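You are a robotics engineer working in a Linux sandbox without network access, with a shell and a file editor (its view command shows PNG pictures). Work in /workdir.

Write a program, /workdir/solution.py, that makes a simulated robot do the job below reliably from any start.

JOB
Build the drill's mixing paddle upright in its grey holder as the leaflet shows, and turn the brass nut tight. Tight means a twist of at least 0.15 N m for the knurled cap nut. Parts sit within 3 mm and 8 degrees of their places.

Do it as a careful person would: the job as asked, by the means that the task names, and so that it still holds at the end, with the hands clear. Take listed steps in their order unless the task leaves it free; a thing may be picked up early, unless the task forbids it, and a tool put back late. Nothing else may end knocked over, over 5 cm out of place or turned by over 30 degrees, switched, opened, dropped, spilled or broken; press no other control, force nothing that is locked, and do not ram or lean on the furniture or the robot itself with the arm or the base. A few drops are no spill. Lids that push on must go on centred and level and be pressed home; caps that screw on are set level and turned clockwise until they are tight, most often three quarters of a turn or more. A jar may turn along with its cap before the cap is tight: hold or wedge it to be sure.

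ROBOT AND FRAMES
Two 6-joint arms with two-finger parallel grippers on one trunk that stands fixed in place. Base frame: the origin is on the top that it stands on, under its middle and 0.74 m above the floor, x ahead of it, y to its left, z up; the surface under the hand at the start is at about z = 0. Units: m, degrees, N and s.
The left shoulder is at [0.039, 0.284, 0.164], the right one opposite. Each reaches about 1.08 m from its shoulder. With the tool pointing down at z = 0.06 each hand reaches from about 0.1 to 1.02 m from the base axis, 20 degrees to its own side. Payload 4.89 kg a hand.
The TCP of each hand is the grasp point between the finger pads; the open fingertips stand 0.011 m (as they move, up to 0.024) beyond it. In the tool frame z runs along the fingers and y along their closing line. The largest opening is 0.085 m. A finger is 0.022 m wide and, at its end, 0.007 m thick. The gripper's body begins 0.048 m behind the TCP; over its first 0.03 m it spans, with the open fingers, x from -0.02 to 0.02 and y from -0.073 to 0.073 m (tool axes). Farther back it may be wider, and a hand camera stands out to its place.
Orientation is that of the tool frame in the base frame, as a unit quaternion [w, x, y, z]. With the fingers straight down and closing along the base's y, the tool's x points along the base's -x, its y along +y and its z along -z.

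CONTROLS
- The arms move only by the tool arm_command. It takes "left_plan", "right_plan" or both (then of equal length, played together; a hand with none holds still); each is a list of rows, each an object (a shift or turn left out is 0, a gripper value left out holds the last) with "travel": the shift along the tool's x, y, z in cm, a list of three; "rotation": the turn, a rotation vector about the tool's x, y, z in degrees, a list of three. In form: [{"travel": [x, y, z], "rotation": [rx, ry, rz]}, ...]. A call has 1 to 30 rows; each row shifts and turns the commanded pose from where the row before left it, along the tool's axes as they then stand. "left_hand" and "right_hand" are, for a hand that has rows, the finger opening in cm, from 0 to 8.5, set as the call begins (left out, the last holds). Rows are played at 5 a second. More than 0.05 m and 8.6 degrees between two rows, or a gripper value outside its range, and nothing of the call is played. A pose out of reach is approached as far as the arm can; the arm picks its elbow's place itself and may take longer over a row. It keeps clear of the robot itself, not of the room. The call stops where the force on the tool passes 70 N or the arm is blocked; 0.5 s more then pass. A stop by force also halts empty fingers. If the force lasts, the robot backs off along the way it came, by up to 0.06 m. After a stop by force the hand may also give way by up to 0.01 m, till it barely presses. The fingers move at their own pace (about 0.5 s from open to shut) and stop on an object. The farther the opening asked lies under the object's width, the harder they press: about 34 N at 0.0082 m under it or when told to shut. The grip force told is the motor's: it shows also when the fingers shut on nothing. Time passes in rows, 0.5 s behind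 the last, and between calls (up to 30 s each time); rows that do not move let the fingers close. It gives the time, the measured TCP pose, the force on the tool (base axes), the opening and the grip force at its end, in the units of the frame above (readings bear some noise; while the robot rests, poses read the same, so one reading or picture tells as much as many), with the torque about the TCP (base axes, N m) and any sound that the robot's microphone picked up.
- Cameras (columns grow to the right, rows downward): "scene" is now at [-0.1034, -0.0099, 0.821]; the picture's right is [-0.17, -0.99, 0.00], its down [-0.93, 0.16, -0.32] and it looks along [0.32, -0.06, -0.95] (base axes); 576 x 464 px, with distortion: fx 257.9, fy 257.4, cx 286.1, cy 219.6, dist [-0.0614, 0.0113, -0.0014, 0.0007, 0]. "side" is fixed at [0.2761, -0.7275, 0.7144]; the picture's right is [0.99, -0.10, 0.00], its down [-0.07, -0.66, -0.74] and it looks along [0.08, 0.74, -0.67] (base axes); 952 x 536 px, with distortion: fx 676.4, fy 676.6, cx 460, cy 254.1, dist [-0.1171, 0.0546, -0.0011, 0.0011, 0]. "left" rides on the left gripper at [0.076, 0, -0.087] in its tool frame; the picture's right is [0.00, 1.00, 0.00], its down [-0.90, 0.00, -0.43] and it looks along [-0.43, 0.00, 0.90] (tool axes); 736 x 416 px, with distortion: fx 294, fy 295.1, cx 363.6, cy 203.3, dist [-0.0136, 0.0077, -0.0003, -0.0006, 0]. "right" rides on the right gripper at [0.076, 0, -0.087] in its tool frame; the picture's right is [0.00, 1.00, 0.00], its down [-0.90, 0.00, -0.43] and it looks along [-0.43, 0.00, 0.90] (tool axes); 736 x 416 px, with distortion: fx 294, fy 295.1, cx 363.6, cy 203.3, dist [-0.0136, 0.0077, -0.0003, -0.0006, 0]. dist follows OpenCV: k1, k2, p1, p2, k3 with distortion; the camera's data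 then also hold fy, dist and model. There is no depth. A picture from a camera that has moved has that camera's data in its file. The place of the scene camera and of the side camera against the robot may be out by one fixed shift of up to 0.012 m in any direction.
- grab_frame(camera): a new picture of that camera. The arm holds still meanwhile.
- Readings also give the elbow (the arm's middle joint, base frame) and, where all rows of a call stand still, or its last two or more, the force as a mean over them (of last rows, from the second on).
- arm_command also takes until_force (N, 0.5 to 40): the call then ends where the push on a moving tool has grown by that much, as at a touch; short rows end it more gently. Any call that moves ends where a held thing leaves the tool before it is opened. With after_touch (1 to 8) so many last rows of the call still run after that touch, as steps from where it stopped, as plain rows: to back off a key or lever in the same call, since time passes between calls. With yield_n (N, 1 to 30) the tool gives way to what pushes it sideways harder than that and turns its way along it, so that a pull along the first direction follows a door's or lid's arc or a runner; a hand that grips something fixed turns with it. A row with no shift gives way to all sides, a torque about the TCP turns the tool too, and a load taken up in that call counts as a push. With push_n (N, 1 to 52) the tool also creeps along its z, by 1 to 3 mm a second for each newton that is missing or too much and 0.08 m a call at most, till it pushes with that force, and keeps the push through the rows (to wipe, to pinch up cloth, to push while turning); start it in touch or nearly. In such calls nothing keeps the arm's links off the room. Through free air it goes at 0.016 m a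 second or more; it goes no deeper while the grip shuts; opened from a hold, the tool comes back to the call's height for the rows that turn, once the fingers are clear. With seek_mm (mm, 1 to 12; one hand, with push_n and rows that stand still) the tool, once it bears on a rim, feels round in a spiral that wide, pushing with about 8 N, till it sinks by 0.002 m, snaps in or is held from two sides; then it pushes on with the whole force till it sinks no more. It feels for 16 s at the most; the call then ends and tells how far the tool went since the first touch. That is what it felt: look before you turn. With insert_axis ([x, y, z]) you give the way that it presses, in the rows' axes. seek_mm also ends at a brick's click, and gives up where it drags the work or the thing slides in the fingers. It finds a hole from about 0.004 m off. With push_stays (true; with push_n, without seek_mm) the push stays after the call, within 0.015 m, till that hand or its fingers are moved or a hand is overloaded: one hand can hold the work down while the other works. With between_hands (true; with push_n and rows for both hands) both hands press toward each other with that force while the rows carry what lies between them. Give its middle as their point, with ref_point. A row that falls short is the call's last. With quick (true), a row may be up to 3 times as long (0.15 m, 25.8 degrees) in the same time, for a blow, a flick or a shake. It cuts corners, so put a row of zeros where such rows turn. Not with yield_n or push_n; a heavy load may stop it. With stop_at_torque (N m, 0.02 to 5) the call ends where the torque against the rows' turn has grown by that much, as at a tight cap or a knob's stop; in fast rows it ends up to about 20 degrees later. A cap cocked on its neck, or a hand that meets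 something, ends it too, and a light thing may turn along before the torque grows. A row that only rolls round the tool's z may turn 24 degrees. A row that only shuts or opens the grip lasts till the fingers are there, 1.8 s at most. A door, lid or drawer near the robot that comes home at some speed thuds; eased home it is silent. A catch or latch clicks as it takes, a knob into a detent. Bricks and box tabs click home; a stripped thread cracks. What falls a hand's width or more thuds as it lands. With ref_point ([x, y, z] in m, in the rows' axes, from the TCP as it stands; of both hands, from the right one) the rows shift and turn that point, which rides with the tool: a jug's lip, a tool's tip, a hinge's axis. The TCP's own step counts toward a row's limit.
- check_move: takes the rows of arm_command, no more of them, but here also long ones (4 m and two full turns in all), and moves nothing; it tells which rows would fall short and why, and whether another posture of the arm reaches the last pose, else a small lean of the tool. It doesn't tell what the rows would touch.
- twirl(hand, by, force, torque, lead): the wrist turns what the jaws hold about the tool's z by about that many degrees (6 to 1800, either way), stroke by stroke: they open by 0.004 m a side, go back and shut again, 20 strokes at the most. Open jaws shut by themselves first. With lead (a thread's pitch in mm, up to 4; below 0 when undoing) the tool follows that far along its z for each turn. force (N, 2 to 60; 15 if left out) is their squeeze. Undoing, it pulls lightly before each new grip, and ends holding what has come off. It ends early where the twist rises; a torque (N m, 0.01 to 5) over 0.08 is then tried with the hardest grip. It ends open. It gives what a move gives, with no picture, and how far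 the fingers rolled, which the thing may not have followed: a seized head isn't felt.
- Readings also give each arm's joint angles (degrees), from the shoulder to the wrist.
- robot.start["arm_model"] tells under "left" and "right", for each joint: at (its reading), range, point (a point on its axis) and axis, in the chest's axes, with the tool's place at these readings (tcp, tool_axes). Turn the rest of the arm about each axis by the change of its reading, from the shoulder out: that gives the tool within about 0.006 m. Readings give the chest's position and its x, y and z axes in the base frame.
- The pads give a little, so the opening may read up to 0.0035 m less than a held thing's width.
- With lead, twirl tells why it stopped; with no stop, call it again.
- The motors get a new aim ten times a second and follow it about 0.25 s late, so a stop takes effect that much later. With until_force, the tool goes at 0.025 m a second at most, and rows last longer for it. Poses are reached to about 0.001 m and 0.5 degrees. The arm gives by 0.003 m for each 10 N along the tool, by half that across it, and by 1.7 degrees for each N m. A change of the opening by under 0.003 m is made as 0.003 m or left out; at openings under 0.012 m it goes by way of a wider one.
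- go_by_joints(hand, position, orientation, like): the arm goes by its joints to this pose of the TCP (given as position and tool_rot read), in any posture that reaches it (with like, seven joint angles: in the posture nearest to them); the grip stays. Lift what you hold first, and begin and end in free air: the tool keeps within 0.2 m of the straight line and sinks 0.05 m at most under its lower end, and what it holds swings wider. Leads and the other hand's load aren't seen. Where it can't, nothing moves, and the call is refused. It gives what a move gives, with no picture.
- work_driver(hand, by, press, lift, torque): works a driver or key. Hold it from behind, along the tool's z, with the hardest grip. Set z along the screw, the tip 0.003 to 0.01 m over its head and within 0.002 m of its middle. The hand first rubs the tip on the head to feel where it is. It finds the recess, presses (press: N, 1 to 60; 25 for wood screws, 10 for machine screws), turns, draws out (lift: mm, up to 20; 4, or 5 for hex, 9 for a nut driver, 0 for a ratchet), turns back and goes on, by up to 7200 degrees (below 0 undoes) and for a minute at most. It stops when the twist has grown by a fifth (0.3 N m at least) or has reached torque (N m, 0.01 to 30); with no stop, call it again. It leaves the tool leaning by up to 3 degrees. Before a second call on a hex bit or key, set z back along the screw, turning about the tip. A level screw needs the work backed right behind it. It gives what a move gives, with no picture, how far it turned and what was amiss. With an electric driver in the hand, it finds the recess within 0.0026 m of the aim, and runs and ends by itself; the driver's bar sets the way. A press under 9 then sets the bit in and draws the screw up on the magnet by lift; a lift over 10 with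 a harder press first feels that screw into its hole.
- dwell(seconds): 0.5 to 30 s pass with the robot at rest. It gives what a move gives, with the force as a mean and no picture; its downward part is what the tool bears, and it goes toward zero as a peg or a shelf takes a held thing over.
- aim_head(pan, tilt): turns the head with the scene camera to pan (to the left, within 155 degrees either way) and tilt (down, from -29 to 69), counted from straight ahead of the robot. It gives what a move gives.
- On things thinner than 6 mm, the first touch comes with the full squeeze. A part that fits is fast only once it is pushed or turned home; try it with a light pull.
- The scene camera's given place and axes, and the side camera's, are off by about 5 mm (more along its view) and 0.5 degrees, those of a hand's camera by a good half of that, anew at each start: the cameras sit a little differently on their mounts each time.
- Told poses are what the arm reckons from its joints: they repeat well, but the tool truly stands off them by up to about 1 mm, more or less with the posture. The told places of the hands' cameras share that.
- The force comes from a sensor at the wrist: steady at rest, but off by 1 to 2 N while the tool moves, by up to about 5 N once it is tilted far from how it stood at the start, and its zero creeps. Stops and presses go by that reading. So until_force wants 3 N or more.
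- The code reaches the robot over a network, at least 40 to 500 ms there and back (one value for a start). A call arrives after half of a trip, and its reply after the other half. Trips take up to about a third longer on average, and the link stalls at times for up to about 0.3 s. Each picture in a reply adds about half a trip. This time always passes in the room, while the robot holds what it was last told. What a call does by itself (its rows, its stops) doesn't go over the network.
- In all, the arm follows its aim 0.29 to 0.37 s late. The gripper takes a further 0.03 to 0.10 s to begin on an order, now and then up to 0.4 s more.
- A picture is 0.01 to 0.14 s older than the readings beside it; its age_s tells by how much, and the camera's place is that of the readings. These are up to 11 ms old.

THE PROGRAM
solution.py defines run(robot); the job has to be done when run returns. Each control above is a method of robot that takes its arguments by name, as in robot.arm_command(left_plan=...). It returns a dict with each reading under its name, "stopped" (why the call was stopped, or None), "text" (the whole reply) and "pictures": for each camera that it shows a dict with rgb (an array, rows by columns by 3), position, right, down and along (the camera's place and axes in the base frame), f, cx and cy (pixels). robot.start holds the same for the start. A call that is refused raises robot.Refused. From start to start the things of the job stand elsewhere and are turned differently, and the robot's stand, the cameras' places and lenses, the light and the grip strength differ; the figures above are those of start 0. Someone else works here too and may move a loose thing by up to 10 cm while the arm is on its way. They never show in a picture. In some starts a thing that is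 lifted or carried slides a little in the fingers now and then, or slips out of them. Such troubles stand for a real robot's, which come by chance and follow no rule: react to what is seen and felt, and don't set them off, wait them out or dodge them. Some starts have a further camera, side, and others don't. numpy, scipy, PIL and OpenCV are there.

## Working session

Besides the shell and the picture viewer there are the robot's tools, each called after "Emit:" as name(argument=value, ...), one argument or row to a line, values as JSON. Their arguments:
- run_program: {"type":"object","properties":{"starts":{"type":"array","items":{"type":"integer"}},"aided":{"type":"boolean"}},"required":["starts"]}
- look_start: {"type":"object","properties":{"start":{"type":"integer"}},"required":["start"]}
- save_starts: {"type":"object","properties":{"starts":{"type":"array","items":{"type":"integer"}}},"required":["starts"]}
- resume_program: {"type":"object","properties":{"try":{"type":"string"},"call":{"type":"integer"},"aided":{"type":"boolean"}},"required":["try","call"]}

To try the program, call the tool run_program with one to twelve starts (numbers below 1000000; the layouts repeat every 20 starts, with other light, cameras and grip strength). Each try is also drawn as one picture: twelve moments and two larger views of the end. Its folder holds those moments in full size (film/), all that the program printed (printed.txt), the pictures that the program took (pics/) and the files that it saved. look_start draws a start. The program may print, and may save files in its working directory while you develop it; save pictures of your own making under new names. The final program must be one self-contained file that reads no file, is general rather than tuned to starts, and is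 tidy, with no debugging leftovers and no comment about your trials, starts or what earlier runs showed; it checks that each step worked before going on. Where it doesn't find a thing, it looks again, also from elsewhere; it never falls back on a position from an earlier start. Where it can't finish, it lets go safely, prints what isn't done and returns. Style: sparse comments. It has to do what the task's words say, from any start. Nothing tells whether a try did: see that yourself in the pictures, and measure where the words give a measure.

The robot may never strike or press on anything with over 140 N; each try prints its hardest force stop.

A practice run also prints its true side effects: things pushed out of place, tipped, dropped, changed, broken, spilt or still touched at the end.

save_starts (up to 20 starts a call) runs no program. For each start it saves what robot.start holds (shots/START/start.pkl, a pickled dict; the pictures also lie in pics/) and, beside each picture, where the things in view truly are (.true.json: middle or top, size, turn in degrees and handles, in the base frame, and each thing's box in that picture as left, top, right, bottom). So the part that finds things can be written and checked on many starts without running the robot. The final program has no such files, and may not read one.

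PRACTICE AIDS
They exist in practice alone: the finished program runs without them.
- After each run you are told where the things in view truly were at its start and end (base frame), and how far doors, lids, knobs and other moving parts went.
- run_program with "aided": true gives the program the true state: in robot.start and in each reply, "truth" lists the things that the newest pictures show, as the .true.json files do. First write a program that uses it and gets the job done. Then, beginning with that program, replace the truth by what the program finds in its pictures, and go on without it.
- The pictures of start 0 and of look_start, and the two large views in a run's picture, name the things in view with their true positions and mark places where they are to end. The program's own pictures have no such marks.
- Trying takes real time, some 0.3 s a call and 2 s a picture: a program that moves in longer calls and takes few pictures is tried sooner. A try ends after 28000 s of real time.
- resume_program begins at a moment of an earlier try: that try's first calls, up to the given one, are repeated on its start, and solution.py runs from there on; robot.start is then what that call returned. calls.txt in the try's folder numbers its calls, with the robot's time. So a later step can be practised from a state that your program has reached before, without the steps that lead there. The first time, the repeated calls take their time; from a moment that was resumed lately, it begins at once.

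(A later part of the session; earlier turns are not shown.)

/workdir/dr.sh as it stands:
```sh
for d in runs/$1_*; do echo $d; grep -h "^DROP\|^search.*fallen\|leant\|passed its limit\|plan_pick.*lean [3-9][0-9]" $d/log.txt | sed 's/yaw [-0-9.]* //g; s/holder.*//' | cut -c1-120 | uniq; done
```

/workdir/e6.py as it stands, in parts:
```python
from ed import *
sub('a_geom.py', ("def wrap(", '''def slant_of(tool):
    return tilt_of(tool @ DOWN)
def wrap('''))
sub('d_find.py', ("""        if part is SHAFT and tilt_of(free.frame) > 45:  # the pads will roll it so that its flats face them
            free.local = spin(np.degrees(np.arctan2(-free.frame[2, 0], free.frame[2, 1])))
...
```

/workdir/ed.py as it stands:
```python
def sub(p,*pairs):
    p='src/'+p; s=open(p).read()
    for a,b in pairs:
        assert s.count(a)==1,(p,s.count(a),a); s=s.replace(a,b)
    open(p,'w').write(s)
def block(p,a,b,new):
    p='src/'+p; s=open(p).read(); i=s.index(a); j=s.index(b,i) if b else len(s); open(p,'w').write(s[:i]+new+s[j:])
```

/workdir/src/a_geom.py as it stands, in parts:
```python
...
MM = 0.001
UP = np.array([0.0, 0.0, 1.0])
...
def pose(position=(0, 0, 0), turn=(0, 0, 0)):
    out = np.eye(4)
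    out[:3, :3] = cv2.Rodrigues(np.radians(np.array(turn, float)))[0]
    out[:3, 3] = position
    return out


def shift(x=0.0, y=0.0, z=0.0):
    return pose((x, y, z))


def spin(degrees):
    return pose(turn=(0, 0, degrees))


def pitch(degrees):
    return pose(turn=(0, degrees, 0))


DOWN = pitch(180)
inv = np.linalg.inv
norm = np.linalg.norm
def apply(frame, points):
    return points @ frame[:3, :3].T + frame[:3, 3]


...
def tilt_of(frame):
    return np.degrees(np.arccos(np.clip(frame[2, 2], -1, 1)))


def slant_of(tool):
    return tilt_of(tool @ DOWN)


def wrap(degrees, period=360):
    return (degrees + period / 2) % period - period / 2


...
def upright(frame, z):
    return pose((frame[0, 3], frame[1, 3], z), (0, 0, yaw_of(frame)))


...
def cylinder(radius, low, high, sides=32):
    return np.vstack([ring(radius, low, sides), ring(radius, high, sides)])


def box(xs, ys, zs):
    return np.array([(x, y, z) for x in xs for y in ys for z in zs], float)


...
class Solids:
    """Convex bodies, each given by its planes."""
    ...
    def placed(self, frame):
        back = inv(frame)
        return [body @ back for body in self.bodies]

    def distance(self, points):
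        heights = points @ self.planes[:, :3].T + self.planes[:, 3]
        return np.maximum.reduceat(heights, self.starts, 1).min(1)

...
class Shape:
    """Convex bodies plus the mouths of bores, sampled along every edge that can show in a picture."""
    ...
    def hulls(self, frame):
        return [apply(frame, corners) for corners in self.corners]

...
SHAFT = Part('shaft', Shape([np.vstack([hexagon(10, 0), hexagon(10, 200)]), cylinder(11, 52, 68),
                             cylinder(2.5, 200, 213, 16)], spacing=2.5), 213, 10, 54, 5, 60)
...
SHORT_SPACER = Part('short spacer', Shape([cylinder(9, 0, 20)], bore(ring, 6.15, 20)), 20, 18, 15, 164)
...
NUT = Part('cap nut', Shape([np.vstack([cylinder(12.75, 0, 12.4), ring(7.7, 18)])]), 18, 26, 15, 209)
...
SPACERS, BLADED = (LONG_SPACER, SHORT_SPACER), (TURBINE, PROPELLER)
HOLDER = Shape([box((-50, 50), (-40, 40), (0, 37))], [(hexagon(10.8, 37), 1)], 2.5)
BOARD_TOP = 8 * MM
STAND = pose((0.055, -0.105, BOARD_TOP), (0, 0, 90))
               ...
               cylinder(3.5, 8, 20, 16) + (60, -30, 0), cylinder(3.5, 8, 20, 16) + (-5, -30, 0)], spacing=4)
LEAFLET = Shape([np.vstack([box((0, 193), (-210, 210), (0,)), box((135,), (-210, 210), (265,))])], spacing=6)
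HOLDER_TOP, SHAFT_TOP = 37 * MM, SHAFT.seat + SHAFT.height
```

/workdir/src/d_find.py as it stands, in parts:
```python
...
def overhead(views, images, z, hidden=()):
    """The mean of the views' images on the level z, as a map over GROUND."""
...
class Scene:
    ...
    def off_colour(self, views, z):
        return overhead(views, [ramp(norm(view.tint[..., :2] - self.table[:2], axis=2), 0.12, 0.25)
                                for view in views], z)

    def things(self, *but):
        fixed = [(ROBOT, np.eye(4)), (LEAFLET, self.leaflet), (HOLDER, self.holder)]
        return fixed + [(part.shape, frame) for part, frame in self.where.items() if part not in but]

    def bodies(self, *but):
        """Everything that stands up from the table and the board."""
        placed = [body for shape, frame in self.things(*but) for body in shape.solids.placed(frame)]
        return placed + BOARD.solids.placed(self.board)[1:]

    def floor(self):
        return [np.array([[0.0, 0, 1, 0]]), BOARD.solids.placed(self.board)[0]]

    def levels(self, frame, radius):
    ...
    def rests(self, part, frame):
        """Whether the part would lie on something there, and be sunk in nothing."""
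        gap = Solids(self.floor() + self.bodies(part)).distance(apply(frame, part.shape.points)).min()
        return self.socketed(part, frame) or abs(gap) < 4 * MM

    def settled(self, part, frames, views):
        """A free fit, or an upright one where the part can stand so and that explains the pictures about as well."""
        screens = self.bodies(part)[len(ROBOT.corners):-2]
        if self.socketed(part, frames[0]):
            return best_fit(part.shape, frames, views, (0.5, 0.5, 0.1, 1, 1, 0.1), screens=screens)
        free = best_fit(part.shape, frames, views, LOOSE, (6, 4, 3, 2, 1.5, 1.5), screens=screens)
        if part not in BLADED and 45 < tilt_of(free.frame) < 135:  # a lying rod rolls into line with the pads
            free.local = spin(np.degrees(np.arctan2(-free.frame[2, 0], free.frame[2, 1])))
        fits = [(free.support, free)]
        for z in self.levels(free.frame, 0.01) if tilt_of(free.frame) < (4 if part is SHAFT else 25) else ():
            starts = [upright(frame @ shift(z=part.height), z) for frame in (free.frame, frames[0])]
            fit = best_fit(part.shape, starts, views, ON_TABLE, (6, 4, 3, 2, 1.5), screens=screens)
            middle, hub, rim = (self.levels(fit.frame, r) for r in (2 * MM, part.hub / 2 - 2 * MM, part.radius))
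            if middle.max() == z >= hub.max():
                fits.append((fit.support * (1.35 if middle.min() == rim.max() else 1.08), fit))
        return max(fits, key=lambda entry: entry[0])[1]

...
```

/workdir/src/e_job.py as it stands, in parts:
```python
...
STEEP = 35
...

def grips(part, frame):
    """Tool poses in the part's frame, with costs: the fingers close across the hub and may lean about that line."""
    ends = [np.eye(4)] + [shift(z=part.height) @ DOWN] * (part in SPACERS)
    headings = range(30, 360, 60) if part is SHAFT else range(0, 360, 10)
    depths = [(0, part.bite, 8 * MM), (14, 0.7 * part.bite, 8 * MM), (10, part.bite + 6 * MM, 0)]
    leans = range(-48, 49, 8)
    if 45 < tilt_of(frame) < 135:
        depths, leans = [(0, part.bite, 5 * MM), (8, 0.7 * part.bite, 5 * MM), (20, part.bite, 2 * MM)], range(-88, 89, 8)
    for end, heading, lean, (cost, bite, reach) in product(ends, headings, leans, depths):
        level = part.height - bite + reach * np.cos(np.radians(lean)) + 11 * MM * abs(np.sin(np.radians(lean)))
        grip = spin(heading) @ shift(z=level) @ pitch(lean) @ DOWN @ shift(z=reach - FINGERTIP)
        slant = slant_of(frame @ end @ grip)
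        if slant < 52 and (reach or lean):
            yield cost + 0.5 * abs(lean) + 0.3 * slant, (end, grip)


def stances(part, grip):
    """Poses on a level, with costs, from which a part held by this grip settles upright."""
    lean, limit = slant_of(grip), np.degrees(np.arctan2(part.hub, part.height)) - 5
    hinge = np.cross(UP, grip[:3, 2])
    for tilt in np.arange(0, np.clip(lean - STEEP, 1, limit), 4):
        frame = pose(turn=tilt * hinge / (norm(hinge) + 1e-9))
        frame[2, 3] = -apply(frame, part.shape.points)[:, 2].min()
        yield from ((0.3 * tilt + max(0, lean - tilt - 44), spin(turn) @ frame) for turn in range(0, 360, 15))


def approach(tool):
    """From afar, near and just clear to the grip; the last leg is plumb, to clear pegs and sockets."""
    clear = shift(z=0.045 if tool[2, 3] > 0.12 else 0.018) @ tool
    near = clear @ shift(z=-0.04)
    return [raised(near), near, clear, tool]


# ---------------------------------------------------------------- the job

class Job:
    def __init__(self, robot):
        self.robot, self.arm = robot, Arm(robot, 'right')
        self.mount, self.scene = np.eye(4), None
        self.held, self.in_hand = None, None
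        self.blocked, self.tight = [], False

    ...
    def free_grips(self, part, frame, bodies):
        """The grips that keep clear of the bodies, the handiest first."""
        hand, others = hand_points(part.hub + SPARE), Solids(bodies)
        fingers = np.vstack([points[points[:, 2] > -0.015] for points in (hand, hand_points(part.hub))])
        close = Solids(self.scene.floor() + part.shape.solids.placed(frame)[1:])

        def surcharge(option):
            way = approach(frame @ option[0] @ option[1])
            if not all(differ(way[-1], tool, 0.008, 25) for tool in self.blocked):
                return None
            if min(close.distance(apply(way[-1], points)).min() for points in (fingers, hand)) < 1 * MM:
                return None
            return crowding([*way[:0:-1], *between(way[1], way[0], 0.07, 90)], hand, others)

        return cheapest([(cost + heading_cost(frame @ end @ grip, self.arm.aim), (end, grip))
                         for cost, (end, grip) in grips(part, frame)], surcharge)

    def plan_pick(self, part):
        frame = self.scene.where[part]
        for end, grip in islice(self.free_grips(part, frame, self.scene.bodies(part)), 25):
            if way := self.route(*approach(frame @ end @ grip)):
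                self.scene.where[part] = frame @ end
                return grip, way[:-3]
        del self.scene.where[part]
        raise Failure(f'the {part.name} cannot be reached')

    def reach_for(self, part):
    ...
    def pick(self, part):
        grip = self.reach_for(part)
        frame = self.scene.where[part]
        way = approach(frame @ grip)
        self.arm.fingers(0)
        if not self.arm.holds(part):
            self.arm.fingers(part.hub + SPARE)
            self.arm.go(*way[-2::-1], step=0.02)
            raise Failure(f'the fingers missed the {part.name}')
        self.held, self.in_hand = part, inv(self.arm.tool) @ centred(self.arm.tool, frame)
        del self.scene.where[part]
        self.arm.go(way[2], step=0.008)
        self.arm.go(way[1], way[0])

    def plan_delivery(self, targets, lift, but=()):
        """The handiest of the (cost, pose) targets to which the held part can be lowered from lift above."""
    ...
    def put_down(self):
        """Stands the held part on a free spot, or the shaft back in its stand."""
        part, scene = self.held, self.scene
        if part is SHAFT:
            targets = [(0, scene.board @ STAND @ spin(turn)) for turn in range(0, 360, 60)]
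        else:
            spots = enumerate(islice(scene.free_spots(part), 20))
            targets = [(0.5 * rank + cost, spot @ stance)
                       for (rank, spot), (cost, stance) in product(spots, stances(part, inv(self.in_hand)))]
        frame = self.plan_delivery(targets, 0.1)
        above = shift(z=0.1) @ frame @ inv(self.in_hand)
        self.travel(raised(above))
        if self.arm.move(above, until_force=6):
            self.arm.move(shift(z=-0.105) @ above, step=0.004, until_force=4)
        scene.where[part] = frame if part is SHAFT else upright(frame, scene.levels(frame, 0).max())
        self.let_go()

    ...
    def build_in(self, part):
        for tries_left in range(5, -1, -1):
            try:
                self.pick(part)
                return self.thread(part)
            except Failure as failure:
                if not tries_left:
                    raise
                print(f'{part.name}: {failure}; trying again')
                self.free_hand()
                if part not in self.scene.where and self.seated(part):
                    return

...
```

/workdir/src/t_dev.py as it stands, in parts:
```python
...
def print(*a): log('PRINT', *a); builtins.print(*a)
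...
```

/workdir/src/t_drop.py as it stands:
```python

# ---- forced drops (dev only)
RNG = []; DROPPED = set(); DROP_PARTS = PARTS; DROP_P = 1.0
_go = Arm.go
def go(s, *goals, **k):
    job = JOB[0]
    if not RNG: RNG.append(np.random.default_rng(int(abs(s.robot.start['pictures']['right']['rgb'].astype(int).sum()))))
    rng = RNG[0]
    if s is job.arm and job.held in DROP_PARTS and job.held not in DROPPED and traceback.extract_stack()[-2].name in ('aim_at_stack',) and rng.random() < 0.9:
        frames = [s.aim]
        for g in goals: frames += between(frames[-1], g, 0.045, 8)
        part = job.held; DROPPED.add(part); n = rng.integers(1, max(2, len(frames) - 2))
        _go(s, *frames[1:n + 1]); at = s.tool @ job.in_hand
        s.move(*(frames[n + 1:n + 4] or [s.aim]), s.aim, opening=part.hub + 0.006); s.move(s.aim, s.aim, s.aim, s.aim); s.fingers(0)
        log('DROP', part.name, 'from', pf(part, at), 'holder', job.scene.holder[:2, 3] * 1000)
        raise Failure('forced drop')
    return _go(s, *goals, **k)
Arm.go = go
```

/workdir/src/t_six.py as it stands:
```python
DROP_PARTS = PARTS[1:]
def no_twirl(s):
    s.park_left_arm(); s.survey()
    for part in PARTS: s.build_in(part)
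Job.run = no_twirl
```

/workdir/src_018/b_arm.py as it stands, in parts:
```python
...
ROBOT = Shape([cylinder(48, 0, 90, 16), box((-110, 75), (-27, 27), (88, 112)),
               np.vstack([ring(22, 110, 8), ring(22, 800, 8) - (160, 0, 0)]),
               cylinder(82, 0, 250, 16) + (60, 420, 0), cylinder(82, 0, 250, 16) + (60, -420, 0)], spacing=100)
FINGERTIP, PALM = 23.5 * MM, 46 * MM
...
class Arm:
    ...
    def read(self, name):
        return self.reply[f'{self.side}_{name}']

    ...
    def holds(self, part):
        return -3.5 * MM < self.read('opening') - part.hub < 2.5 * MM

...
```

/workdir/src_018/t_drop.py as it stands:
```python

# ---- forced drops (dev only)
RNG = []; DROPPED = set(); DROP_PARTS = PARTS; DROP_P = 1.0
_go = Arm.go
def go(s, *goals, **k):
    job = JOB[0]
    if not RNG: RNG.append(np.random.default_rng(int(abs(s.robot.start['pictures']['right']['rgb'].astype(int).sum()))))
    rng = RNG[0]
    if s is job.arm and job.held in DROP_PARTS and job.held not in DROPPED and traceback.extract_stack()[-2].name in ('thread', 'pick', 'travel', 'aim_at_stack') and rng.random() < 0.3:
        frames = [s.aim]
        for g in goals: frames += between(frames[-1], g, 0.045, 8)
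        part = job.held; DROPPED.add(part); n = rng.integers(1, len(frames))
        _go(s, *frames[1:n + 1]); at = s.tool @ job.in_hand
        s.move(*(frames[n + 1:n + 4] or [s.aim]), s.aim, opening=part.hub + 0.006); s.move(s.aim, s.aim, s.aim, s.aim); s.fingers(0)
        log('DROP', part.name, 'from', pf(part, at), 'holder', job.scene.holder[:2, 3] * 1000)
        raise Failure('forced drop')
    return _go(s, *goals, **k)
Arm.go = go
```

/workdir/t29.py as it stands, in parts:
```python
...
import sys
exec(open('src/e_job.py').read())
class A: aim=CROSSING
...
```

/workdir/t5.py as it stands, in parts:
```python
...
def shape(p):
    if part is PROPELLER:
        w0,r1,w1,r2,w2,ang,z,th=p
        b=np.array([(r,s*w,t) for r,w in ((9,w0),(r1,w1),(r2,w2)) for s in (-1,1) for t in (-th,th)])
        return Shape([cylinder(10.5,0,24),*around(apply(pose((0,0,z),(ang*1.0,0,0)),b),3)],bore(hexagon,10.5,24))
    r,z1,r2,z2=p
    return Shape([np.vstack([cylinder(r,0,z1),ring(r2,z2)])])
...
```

Emit:
run_program(
  starts=[1,3,4,7,10,12],
  aided=true,
)

```text
start 1: the program ran to its end; ended at 453 s after 281 calls; force stops 0; side effects: mx guard is still touched; picture: runs/023_start1/film.png
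truly, at the start (base frame, m): paddle holder middle [0.2, -0.211, 0.019], turned 135.0 degrees; paddle shaft middle [0.225, -0.03, 0.114], turned -90.0 degrees; splash guard middle [0.197, 0.194, 0.019], turned 135.0 degrees; long spacer middle [0.23, 0.045, 0.031], turned -90.0 degrees; six-blade turbine middle [0.075, 0.177, 0.02], turned 137.0 degrees; short spacer middle [0.166, -0.032, 0.018], turned -156.0 degrees; three-blade propeller middle [0.137, 0.069, 0.02], turned 38.0 degrees; knurled cap nut middle [0.102, -0.063, 0.017], turned -98.0 degrees; paddle leaflet middle [0.414, 0.089, 0.133], turned -89.0 degrees
truly, at the end (base frame, m): paddle holder middle [0.2, -0.211, 0.019], turned 135.0 degrees; paddle shaft middle [0.199, -0.211, 0.111], turned -105.0 degrees; splash guard middle [0.091, 0.014, 0.019], turned 18.0 degrees; long spacer middle [0.23, 0.045, 0.031], turned -90.0 degrees; six-blade turbine middle [0.075, 0.177, 0.02], turned 137.0 degrees; short spacer middle [0.172, -0.036, 0.018], turned -157.0 degrees; three-blade propeller middle [0.137, 0.069, 0.02], turned 38.0 degrees; knurled cap nut middle [0.102, -0.063, 0.017], turned -98.0 degrees; paddle leaflet middle [0.414, 0.089, 0.133], turned -89.0 degrees; paddle parts board middle [0.17, 0.075, 0.02], turned -90.0 degrees
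splash guard: forced drop; trying again
splash guard: the splash guard was not found; trying again
splash guard: the splash guard was not found; trying again
splash guard: the splash guard was not found; trying again
splash guard: the splash guard was not found; trying again
Stopped: the splash guard was not found. Not done: splash guard, long spacer, turbine, short spacer, propeller, cap nut, tightening the nut

start 3: the program ran to its end; ended at 225 s after 171 calls; force stops 0; side effects: mx long is still touched; picture: runs/023_start3/film.png
truly, at the start (base frame, m): paddle holder middle [0.195, -0.188, 0.019], turned -91.0 degrees; paddle shaft middle [0.225, -0.03, 0.114], turned -90.0 degrees; splash guard middle [0.249, 0.231, 0.017], turned -178.0 degrees; long spacer middle [0.23, 0.045, 0.031], turned -90.0 degrees; six-blade turbine middle [0.109, 0.276, 0.012], turned -175.0 degrees; short spacer middle [0.162, -0.022, 0.018], turned 179.0 degrees; three-blade propeller middle [0.105, 0.077, 0.02], turned -70.0 degrees; knurled cap nut middle [0.079, -0.106, 0.009], turned 99.0 degrees; paddle leaflet middle [0.458, 0.088, 0.133], turned -97.0 degrees
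truly, at the end (base frame, m): paddle holder middle [0.195, -0.188, 0.019], turned -91.0 degrees; paddle shaft middle [0.194, -0.188, 0.111], turned -91.0 degrees; splash guard middle [0.194, -0.188, 0.084], turned -174.0 degrees; long spacer middle [0.208, 0.063, 0.281], turned 62.0 degrees; six-blade turbine middle [0.109, 0.276, 0.012], turned -175.0 degrees; short spacer middle [0.162, -0.023, 0.018], turned 179.0 degrees; three-blade propeller middle [0.105, 0.077, 0.02], turned -70.0 degrees; knurled cap nut middle [0.079, -0.106, 0.009], turned 99.0 degrees; paddle parts board middle [0.17, 0.075, 0.02], turned -90.0 degrees; paddle leaflet middle [0.458, 0.088, 0.133], turned -97.0 degrees
splash guard: forced drop; trying again
long spacer: forced drop; trying again
long spacer: it has to be stood up and taken from above; trying again
Stopped: there is no way to deliver the long spacer. Not done: long spacer, turbine, short spacer, propeller, cap nut, tightening the nut

start 4: the program ran to its end; ended at 251 s after 172 calls; force stops 0; side effects: mx long is still touched; picture: runs/023_start4/film.png
truly, at the start (base frame, m): paddle holder middle [0.179, -0.195, 0.019], turned -72.0 degrees; paddle shaft middle [0.225, -0.03, 0.114], turned -90.0 degrees; splash guard middle [0.203, 0.212, 0.019], turned 146.0 degrees; long spacer middle [0.23, 0.045, 0.031], turned -90.0 degrees; six-blade turbine middle [0.041, 0.177, 0.012], turned -147.0 degrees; short spacer middle [0.105, 0.015, 0.018], turned -174.0 degrees; three-blade propeller middle [0.177, 0.086, 0.02], turned 104.0 degrees; knurled cap nut middle [0.171, 0.002, 0.017], turned 100.0 degrees; paddle leaflet middle [0.456, 0.052, 0.133], turned -102.0 degrees
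truly, at the end (base frame, m): paddle holder middle [0.179, -0.195, 0.019], turned -72.0 degrees; paddle shaft middle [0.178, -0.195, 0.111], turned -73.0 degrees; splash guard middle [0.178, -0.195, 0.084], turned -160.0 degrees; long spacer middle [-0.025, -0.14, 0.282], turned -169.0 degrees; six-blade turbine middle [0.041, 0.177, 0.012], turned -147.0 degrees; short spacer middle [0.045, -0.028, 0.009], turned 110.0 degrees; three-blade propeller middle [0.18, 0.083, 0.02], turned 95.0 degrees; knurled cap nut middle [0.171, 0.002, 0.017], turned 100.0 degrees; paddle parts board middle [0.171, 0.075, 0.02], turned -90.0 degrees
splash guard: forced drop; trying again
long spacer: forced drop; trying again
long spacer: it has to be stood up and taken from above; trying again
Stopped: there is no way to deliver the long spacer. Not done: long spacer, turbine, short spacer, propeller, cap nut, tightening the nut

start 7: the program ran to its end; ended at 630 s after 396 calls; force stops 0; side effects: none; picture: runs/023_start7/film.png
truly, at the start (base frame, m): paddle holder middle [0.198, -0.061, 0.019], turned 150.0 degrees; paddle shaft middle [0.225, 0.07, 0.114], turned -90.0 degrees; splash guard middle [0.249, 0.225, 0.019], turned 101.0 degrees; long spacer middle [0.306, 0.117, 0.023], turned 136.0 degrees; six-blade turbine middle [0.193, 0.331, 0.017], turned -155.0 degrees; short spacer middle [0.165, 0.145, 0.018], turned -90.0 degrees; three-blade propeller middle [0.105, 0.177, 0.02], turned -70.0 degrees; knurled cap nut middle [0.168, 0.101, 0.017], turned -58.0 degrees; paddle leaflet middle [0.446, 0.192, 0.133], turned -90.0 degrees; paddle parts board middle [0.17, 0.175, 0.02], turned -90.0 degrees
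truly, at the end (base frame, m): paddle holder middle [0.198, -0.061, 0.019], turned 150.0 degrees; paddle shaft middle [0.198, -0.061, 0.111], turned -90.0 degrees; splash guard middle [0.198, -0.061, 0.084], turned 115.0 degrees; long spacer middle [0.198, -0.061, 0.118], turned 114.0 degrees; six-blade turbine middle [0.198, -0.061, 0.152], turned -150.0 degrees; short spacer middle [0.34, 0.102, 0.009], turned 164.0 degrees; three-blade propeller middle [0.105, 0.176, 0.02], turned -70.0 degrees; knurled cap nut middle [0.168, 0.1, 0.017], turned -59.0 degrees; paddle parts board middle [0.17, 0.174, 0.02], turned -90.0 degrees; paddle leaflet middle [0.446, 0.192, 0.133], turned -90.0 degrees
splash guard: forced drop; trying again
long spacer: forced drop; trying again
turbine: forced drop; trying again
short spacer: forced drop; trying again
short spacer: the short spacer cannot be reached; trying again
short spacer: the short spacer cannot be reached; trying again
short spacer: the short spacer cannot be reached; trying again
short spacer: the short spacer cannot be reached; trying again
Stopped: the short spacer cannot be reached. Not done: short spacer, propeller, cap nut, tightening the nut

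start 10: the program ran to its end; ended at 589 s after 389 calls; force stops 0; side effects: none; picture: runs/023_start10/film.png
truly, at the start (base frame, m): paddle holder middle [0.194, -0.179, 0.019], turned -106.0 degrees; paddle shaft middle [0.225, -0.03, 0.114], turned -90.0 degrees; splash guard middle [0.243, 0.146, 0.019], turned -11.0 degrees; long spacer middle [0.23, 0.045, 0.031], turned -90.0 degrees; six-blade turbine middle [0.101, 0.243, 0.012], turned -126.0 degrees; short spacer middle [0.165, 0.045, 0.018], turned -90.0 degrees; three-blade propeller middle [0.105, 0.077, 0.02], turned -70.0 degrees; knurled cap nut middle [0.143, -0.009, 0.017], turned 70.0 degrees; paddle leaflet middle [0.439, 0.074, 0.133], turned -84.0 degrees
truly, at the end (base frame, m): paddle holder middle [0.194, -0.179, 0.019], turned -106.0 degrees; paddle shaft middle [0.194, -0.179, 0.111], turned -106.0 degrees; splash guard middle [0.194, -0.179, 0.084], turned -143.0 degrees; long spacer middle [0.194, -0.179, 0.118], turned -70.0 degrees; six-blade turbine middle [0.194, -0.179, 0.152], turned -106.0 degrees; short spacer middle [0.194, -0.179, 0.174], turned -58.0 degrees; three-blade propeller middle [0.193, -0.182, 0.196], turned -106.0 degrees; knurled cap nut middle [0.194, -0.179, 0.224], turned 101.0 degrees; paddle parts board middle [0.168, 0.075, 0.02], turned -90.0 degrees; paddle leaflet middle [0.439, 0.074, 0.133], turned -84.0 degrees
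splash guard: forced drop; trying again
long spacer: forced drop; trying again
long spacer: it has to be stood up and taken from above; trying again
turbine: forced drop; trying again
short spacer: forced drop; trying again
The paddle is built and its nut is tight.

start 12: the program ran to its end; ended at 579 s after 401 calls; force stops 0; side effects: none; picture: runs/023_start12/film.png
truly, at the start (base frame, m): paddle holder middle [0.208, -0.154, 0.019], turned -117.0 degrees; paddle shaft middle [0.225, -0.03, 0.114], turned -90.0 degrees; splash guard middle [0.236, 0.173, 0.019], turned -120.0 degrees; long spacer middle [0.223, 0.018, 0.031], turned 85.0 degrees; six-blade turbine middle [0.098, 0.198, 0.02], turned 93.0 degrees; short spacer middle [0.123, -0.148, 0.01], turned -6.0 degrees; three-blade propeller middle [0.105, 0.077, 0.02], turned -70.0 degrees; knurled cap nut middle [0.103, 0.019, 0.017], turned 26.0 degrees; paddle leaflet middle [0.455, 0.053, 0.133], turned -79.0 degrees
truly, at the end (base frame, m): paddle holder middle [0.208, -0.154, 0.019], turned -117.0 degrees; paddle shaft middle [0.208, -0.154, 0.111], turned -117.0 degrees; splash guard middle [0.207, -0.154, 0.084], turned -110.0 degrees; long spacer middle [0.207, -0.154, 0.118], turned 36.0 degrees; six-blade turbine middle [0.208, -0.154, 0.152], turned 124.0 degrees; short spacer middle [0.131, -0.084, 0.009], turned 176.0 degrees; three-blade propeller middle [0.105, 0.077, 0.02], turned -70.0 degrees; knurled cap nut middle [0.103, 0.019, 0.017], turned 25.0 degrees; paddle leaflet middle [0.455, 0.053, 0.133], turned -79.0 degrees; paddle parts board middle [0.17, 0.075, 0.02], turned -90.0 degrees
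splash guard: forced drop; trying again
long spacer: forced drop; trying again
turbine: forced drop; trying again
short spacer: forced drop; trying again
short spacer: the short spacer cannot be reached; trying again
short spacer: the short spacer cannot be reached; trying again
short spacer: the short spacer cannot be reached; trying again
short spacer: the short spacer cannot be reached; trying again
Stopped: the short spacer cannot be reached. Not done: short spacer, propeller, cap nut, tightening the nut
```

```bash
cd /workdir; sh dr.sh 023
```

```text
runs/023_start1
DROP splash guard from c [191.2 -25.1 281.5] tilt 0.3 
search splash guard fallen False  | true c [91. 13. 19.] tilt 180
search splash guard fallen False  | true c [91. 14. 19.] tilt 180
runs/023_start10
DROP splash guard from c [205.8  -4.9 280.7] tilt 0.1 
search splash guard fallen True c [191.7   5.8  42.4] tilt 29.2 | true c [192.   6.  42.] tilt 29
DROP long spacer from c [215.3   2.8 275.1] tilt 0.4 
search long spacer fallen True c [212.3 140.8  16.9] tilt 90.1 | true c [213. 142.  17.] tilt 90
plan_pick == long spacer lean 80 z 37.9
plan_pick == long spacer lean 72 z 40.7
DROP turbine from c [111.6 158.8 273.4] tilt 0.2 
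search turbine fallen True c [113.  153.1  20. ] tilt 0.0 | true c [113. 153.  20.] tilt 0
DROP short spacer from c [163.3   2.3 281.3] tilt 0.2 
search short spacer fallen True c [165.3  -5.4  18. ] tilt 0.0 | true c [165.  -5.  18.] tilt 0
runs/023_start12
DROP splash guard from c [234.9 171.  280.5] tilt 0.1 
search splash guard fallen True c [236.2 171.1  19. ] tilt 0.0 | true c [236. 171.  19.] tilt 0
DROP long spacer from c [218.1   8.9 275.3] tilt 0.4 
search long spacer fallen True c [217.8   9.   30.5] tilt 0.0 | true c [217.   9.  31.] tilt 0
DROP turbine from c [139.3 121.4 272.9] tilt 0.1 
search turbine fallen True c [139.9 121.8  20. ] tilt 0.0 | true c [140. 122.  20.] tilt 0
DROP short spacer from c [161.7 -91.  279.1] tilt 0.2 
search short spacer fallen True c [130.9 -84.6   9.6] tilt 90.4 | true c [131. -84.   9.] tilt 90
search short spacer fallen True c [131.2 -84.8   9.8] tilt 90.7 | true c [131. -84.   9.] tilt 90
search short spacer fallen True c [130.9 -83.7  10.4] tilt 97.6 | true c [131. -84.   9.] tilt 90
plan_pick == short spacer lean 64 z 25.2
search short spacer fallen True c [130.6 -84.9   9.2] tilt 91.5 | true c [131. -84.   9.] tilt 90
plan_pick == short spacer lean 88 z 16.8
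search short spacer fallen True c [130.9 -84.7   9.5] tilt 89.4 | true c [131. -84.   9.] tilt 90
runs/023_start3
DROP splash guard from c [240.7 194.2 281. ] tilt 5.6 
search splash guard fallen True c [242.6 194.3  19. ] tilt 0.0 | true c [242. 194.  19.] tilt 0
DROP long spacer from c [203.7 -23.2 275.7] tilt 0.3 
search long spacer fallen True c [208.2  60.   18.2] tilt 88.8 | true c [208.  61.  17.] tilt 90
plan_pick == long spacer lean 88 z 34.8
plan_pick == long spacer lean 80 z 37.9
runs/023_start4
DROP splash guard from c [181.3  34.9 280.1] tilt 0.1 
search splash guard fallen True c [116.4  36.3  26.8] tilt 7.9 | true c [117.  36.  25.] tilt 7
DROP long spacer from c [175.3 -62.8 276.2] tilt 0.1 
search long spacer fallen True c [ -25.4 -139.3   10.2] tilt 90.3 | true c [ -25. -139.    9.] tilt 90
plan_pick == long spacer lean 88 z 34.8
runs/023_start7
DROP splash guard from c [213.5 112.  281.9] tilt 0.3 
search splash guard fallen True c [219.4 139.4  30.3] tilt 12.4 | true c [220. 139.  29.] tilt 12
DROP long spacer from c [216.8  57.9 275.1] tilt 0.2 
search long spacer fallen True c [217.3  58.   62.5] tilt 0.0 | true c [217.  57.  63.] tilt 0
DROP turbine from c [193.3 300.5 272.6] tilt 9.6 
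search turbine fallen True c [196.5 299.4  20. ] tilt 0.0 | true c [196. 298.  20.] tilt 0
DROP short spacer from c [166.6 149.8 280.9] tilt 0.3 
search short spacer fallen True c [339.9 102.9  10.5] tilt 86.5 | true c [340. 102.   9.] tilt 90
search short spacer fallen True c [339.9 103.2  10.8] tilt 85.7 | true c [340. 102.   9.] tilt 90
search short spacer fallen True c [340.  103.1  10.3] tilt 94.8 | true c [340. 102.   9.] tilt 90
search short spacer fallen True c [339.9 103.1  10.3] tilt 93.6 | true c [340. 102.   9.] tilt 90
search short spacer fallen True c [340.  103.1  10.6] tilt 93.6 | true c [340. 102.   9.] tilt 90
```

```bash
cd /workdir && cat > e7.py <<'EOF'
from ed import *
block('e_job.py', "def grips(part, frame):", "def approach(", '''def grips(part, frame):
    """Tool poses in the part's frame, with costs: the fingers close across the hub and may lean about that line."""
    ends = [np.eye(4)] + [shift(z=part.height) @ DOWN] * (part in SPACERS)
    headings = range(30, 360, 60) if part is SHAFT else range(0, 360, 10)
    leans, depths = range(-48, 49, 8), [(0, part.bite, 8), (14, 0.7 * part.bite, 8), (10, part.bite + 6 * MM, 0)]
    if is_lying(frame):
        leans, depths = range(-88, 89, 8), [(0, part.bite, 5), (8, 0.7 * part.bite, 5), (20, part.bite, 2)]
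    for end, heading, lean, (cost, bite, reach) in product(ends, headings, leans, depths):
        level = part.height - bite + (reach * np.cos(np.radians(lean)) + 11 * abs(np.sin(np.radians(lean)))) * MM
        grip = spin(heading) @ shift(z=level) @ pitch(lean) @ DOWN @ shift(z=reach * MM - FINGERTIP)
        slant = slant_of(frame @ end @ grip)
        if slant < 52 and (reach or lean):
            camera_below = lean < -48
            yield cost + 0.5 * abs(lean) + 0.3 * slant + 30 * camera_below, (end, grip)


def rough_grips(part, frame):
    """A small fallen part can be taken any way round, which is good enough to bring it into the open."""
    if part in (SHORT_SPACER, NUT) and tilt_of(frame) > 45:
        middle = inv(frame) @ shift(*apply(frame, UP * part.height / 2))
        for heading, lean in product(range(0, 360, 15), range(-32, 33, 8)):
            reach = (6 - 11 * abs(np.sin(np.radians(lean)))) * MM
            yield 120 + abs(lean), (np.eye(4), middle @ spin(heading) @ pitch(lean) @ DOWN @ shift(z=reach - FINGERTIP))


def stances(part, grip):
    """Poses on a level, with costs, from which a part so held settles upright or, failing that, on its side."""
    lean, limit = slant_of(grip), np.degrees(np.arctan2(part.hub, part.height)) - 5
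    hinge = np.cross(UP, grip[:3, 2])
    for tilt in [*np.arange(0, np.clip(lean - STEEP, 1, limit), 4), 90]:
        frame = pose(turn=tilt * hinge / (norm(hinge) + 1e-9))
        frame[2, 3] = -apply(frame, part.shape.points)[:, 2].min()
        cost = 0.3 * tilt + 60 * is_lying(frame) + max(0, lean - tilt - 44)
        yield from ((cost, spin(turn) @ frame) for turn in range(0, 360, 15))


''')
sub('a_geom.py', ("def wrap(", '''def is_lying(frame):
    return 55 < tilt_of(frame) < 135


def wrap('''))
sub('d_find.py', ("45 < tilt_of(free.frame) < 135:", "is_lying(free.frame):"),
("        gap = Solids(self.floor() + self.bodies(part)).distance(apply(frame, part.shape.points)).min()\n",
 "        gap = Solids(self.floor() + self.furniture(part)).distance(apply(frame, part.shape.points)).min()\n"),
("        screens = self.bodies(part)[len(ROBOT.corners):-2]\n", "        screens = self.furniture(part)\n"))
block('d_find.py', "    def things(self, *but):", "    def floor(self):", '''    def things(self, *but):
        fixed = [(LEAFLET, self.leaflet), (HOLDER, self.holder), (STAND, self.board)]
        return fixed + [(part.shape, frame) for part, frame in self.where.items() if part not in but]

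    def furniture(self, *but):
        return [body for shape, frame in self.things(*but) for body in shape.solids.placed(frame)]

    def bodies(self, *but):
        """Everything that the hand has to keep clear of above the table and the board."""
        return self.furniture(*but) + ROBOT.solids.bodies + PEGS.solids.placed(self.board)

''')
sub('e_job.py', ("for cost, (end, grip) in grips(part, frame)], surcharge)", "for cost, (end, grip) in chain(grips(part, frame), rough_grips(part, frame))], surcharge)"),
("        if not self.arm.holds(part):\n", "        if not (self.arm.laden if slant_of(grip) > 50 else self.arm.holds(part)):\n"),
("""        del self.scene.where[part]
        self.arm.go(way[2], step=0.008)
""", """        self.taken_from = self.scene.where.pop(part)
        self.arm.go(way[2], step=0.008)
"""),
("        self.held, self.in_hand = None, None\n", "        self.held = self.in_hand = self.taken_from = None\n"),
("        frame = self.plan_delivery(targets, 0.1)\n", "        frame = self.plan_delivery([*targets, (200, self.taken_from)], 0.1)\n"),
("frame if part is SHAFT else upright(frame", "frame if part is SHAFT or is_lying(frame) else upright(frame"),
("for tries_left in range(5, -1, -1):", "for tries_left in range(6, -1, -1):"))
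EOF
python3 e7.py; grep -n "STAND\|BOARD" src/*.py | grep -v "^src/t_" | cut -c1-170
```

```text
src/a_geom.py:215:BOARD_TOP = 8 * MM
src/a_geom.py:216:STAND = pose((0.055, -0.105, BOARD_TOP), (0, 0, 90))
src/a_geom.py:217:BOARD = Shape([box((-100, 100), (-140, 140), (0, 8)), box((35, 75), (-125, -85), (8, 40)),
src/d_find.py:137:        low = self.off_colour(views, BOARD_TOP / 2)
src/d_find.py:139:        board = best_fit(BOARD, [frame, frame @ spin(180)], views, ON_TABLE)
src/d_find.py:148:        self.where[SHAFT] = self.board @ STAND
src/d_find.py:157:        fixed = [(LEAFLET, self.leaflet), (HOLDER, self.holder), (STAND, self.board)]
src/d_find.py:168:        return [np.array([[0.0, 0, 1, 0]]), BOARD.solids.placed(self.board)[0]]
src/d_find.py:172:        bodies = BOARD.solids.placed(self.board)[:2] + HOLDER.solids.placed(self.holder)
src/d_find.py:232:        return self.board @ STAND, self.holder @ shift(z=SHAFT.seat)
src/d_find.py:274:        return np.array([overhead(views, images, z, hidden + BOARD.hulls(self.board)[1:2]) for z in heights])
src/e_job.py:290:            targets = [(0, scene.board @ STAND @ spin(turn)) for turn in range(0, 360, 60)]
```

```bash
cd /workdir && cat > e8.py <<'EOF'
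from ed import *
block('a_geom.py', "BOARD_TOP = 8 * MM", "LEAFLET = ", '''PLATE = Shape([box((-100, 100), (-140, 140), (0, 8))], spacing=4)
STAND = Shape([box((35, 75), (-125, -85), (8, 40))])
PEGS = Shape([cylinder(3.5, 8, 20, 16) + (x, -30, 0) for x in (60, -5)])
BOARD = Shape([body / MM for shape in (PLATE, STAND, PEGS) for body in shape.corners], spacing=4)
IN_STAND = pose((0.055, -0.105, 0.008), (0, 0, 90))
''')
sub('d_find.py', ("self.off_colour(views, BOARD_TOP / 2)", "self.off_colour(views, 0.004)"),
("self.where[SHAFT] = self.board @ STAND", "self.where[SHAFT] = self.board @ IN_STAND"),
("return self.board @ STAND, ", "return self.board @ IN_STAND, "),
("BOARD.solids.placed(self.board)[0]]", "*PLATE.solids.placed(self.board)]"),
("        bodies = BOARD.solids.placed(self.board)[:2] + HOLDER.solids.placed(self.holder)\n",
 "        bodies = PLATE.solids.placed(self.board) + STAND.solids.placed(self.board) + HOLDER.solids.placed(self.holder)\n"),
("""        return np.array([overhead(views, images, z, hidden + BOARD.hulls(self.board)[1:2]) for z in heights])
""", """        return np.array([overhead(views, images, z, hidden + ROBOT.corners) for z in heights])
"""))
sub('e_job.py', ("scene.board @ STAND", "scene.board @ IN_STAND"))
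s=open('dev.py').read(); open('dev.py','w').write(s.replace('b@STAND','b@IN_STAND'))
EOF
python3 e8.py; python3 t25.py 2>&1 | grep -v "^ "; (OMP_NUM_THREADS=1 python3 t29.py 1 > /tmp/o1 2>&1 & OMP_NUM_THREADS=1 python3 t28.py > /tmp/o2 2>&1; wait); cat /tmp/o1 /tmp/o2
```

```text
runs/016_start16 shaft None True 13s true ([0.192, -0.08, 0.009], 93) 
runs/015_start8 shaft None True 1s true ([0.24, -0.206, 0.106], 0) 
runs/016_start11 shaft None True 13s true ([0.225, -0.03, 0.114], 0) 
runs/016_start13 turbine None True 19s true ([0.056, 0.299, 0.012], 180) 
runs/016_start14 splash guard None True 4s true ([0.173, -0.005, 0.038], 24) 
runs/016_start15 short spacer None False 6s true ([-0.006, -0.62, 0.009], 90) 
long spacer NONE@11 88@14 NONE@7 88@9 80@10 80@8 NONE@8 80@15 88@19 88@22 NONE@12 NONE@9 72@14 88@14 88@8 64@18
short spacer NONE@14 NONE*@9 NONE*@12 89@6 80@20 111@10 80@13 NONE@15 64@12 68@10 88@18 80@22 88@13 NONE*@16 NONE@7 88@10
cap nut 88@11 72@11 106@9 80@15 NONE*@17 72@9 83@12 91@13 95@10 NONE@8 66@8 72@10 90@17 48@8 90@16 NONE@16
shaft 88/0/88(0s) 88/0/88(0s) NONE NONE 88/0/88(0s) 80-(0s) NONE 88/0/88(0s) 48/0/48(0s) NONE 64/0/64(0s) 72/0/72(0s)
long spacer 88/90/2(3s) 64/16/48(0s) NONE 80/16/64(0s) 88/16/72(0s) 88/16/72(0s) 80/90/10(6s) NONE 80/16/64(0s) 80/16/64(0s) NONE NONE
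turbine 80/36/44(0s) 64/20/44(0s) 72/28/44(0s) 40/0/40(0s) 40/0/40(0s) 40/0/40(0s) NONE 72/28/44(0s) 80/36/44(0s) 88/36/52(0s) 64/20/44(0s) 40/0/40(0s)
short spacer NONE 90/90/0(13s) 72/36/36(1s) NONE 72/36/36(22s) 93/90/3(12s) 110/90/20(11s) 94/90/4(10s) 88/36/52(1s) 88/36/52(0s) 101/90/11(9s) 96/90/6(10s)
propeller 80/36/44(0s) 72/28/44(0s) 72/28/44(0s) NONE 80/36/44(0s) 56/12/44(0s) 40/0/40(0s) NONE 88/36/52(0s) 40/0/40(0s) 72/28/44(0s) 56/12/44(0s)
cap nut 93/90/3(12s) NONE 90/90/0(14s) 121/90/31(5s) 56/12/44(0s) 56/12/44(0s) 48/8/40(0s) 92/90/2(13s) 64/20/44(0s) 96/90/6(10s) 72/28/44(0s) NONE
```

```bash
cd /workdir && sed -i 's/^DROP_PARTS = .*/DROP_PARTS = [LONG_SPACER, SHORT_SPACER, NUT, PROPELLER]/' src/t_six.py && sed -i 's/n = rng.integers(1, max(2, len(frames) - 2))/n = rng.integers(max(1, len(frames) \/\/ 3), max(2, len(frames) - 2, len(frames) \/\/ 3 + 1))/' src/t_drop.py && ./mk.sh src/t_dev.py src/t_drop.py src/t_six.py && python3 - <<'EOF'
import ast,builtins
src=open('/workdir/solution.py').read(); t=ast.parse(src)
names={n.id for n in ast.walk(t) if isinstance(n,ast.Name) and isinstance(n.ctx,ast.Store)}|{n.name for n in ast.walk(t) if isinstance(n,(ast.FunctionDef,ast.ClassDef,ast.ExceptHandler))}|{a.arg for a in ast.walk(t) if isinstance(a,ast.arg)}|{(a.asname or a.name) for a in ast.walk(t) if isinstance(a,ast.alias)}|set(dir(builtins))
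print({n.id for n in ast.walk(t) if isinstance(n,ast.Name)}-names)
EOF
```

```text
1419 solution.py
set()
```

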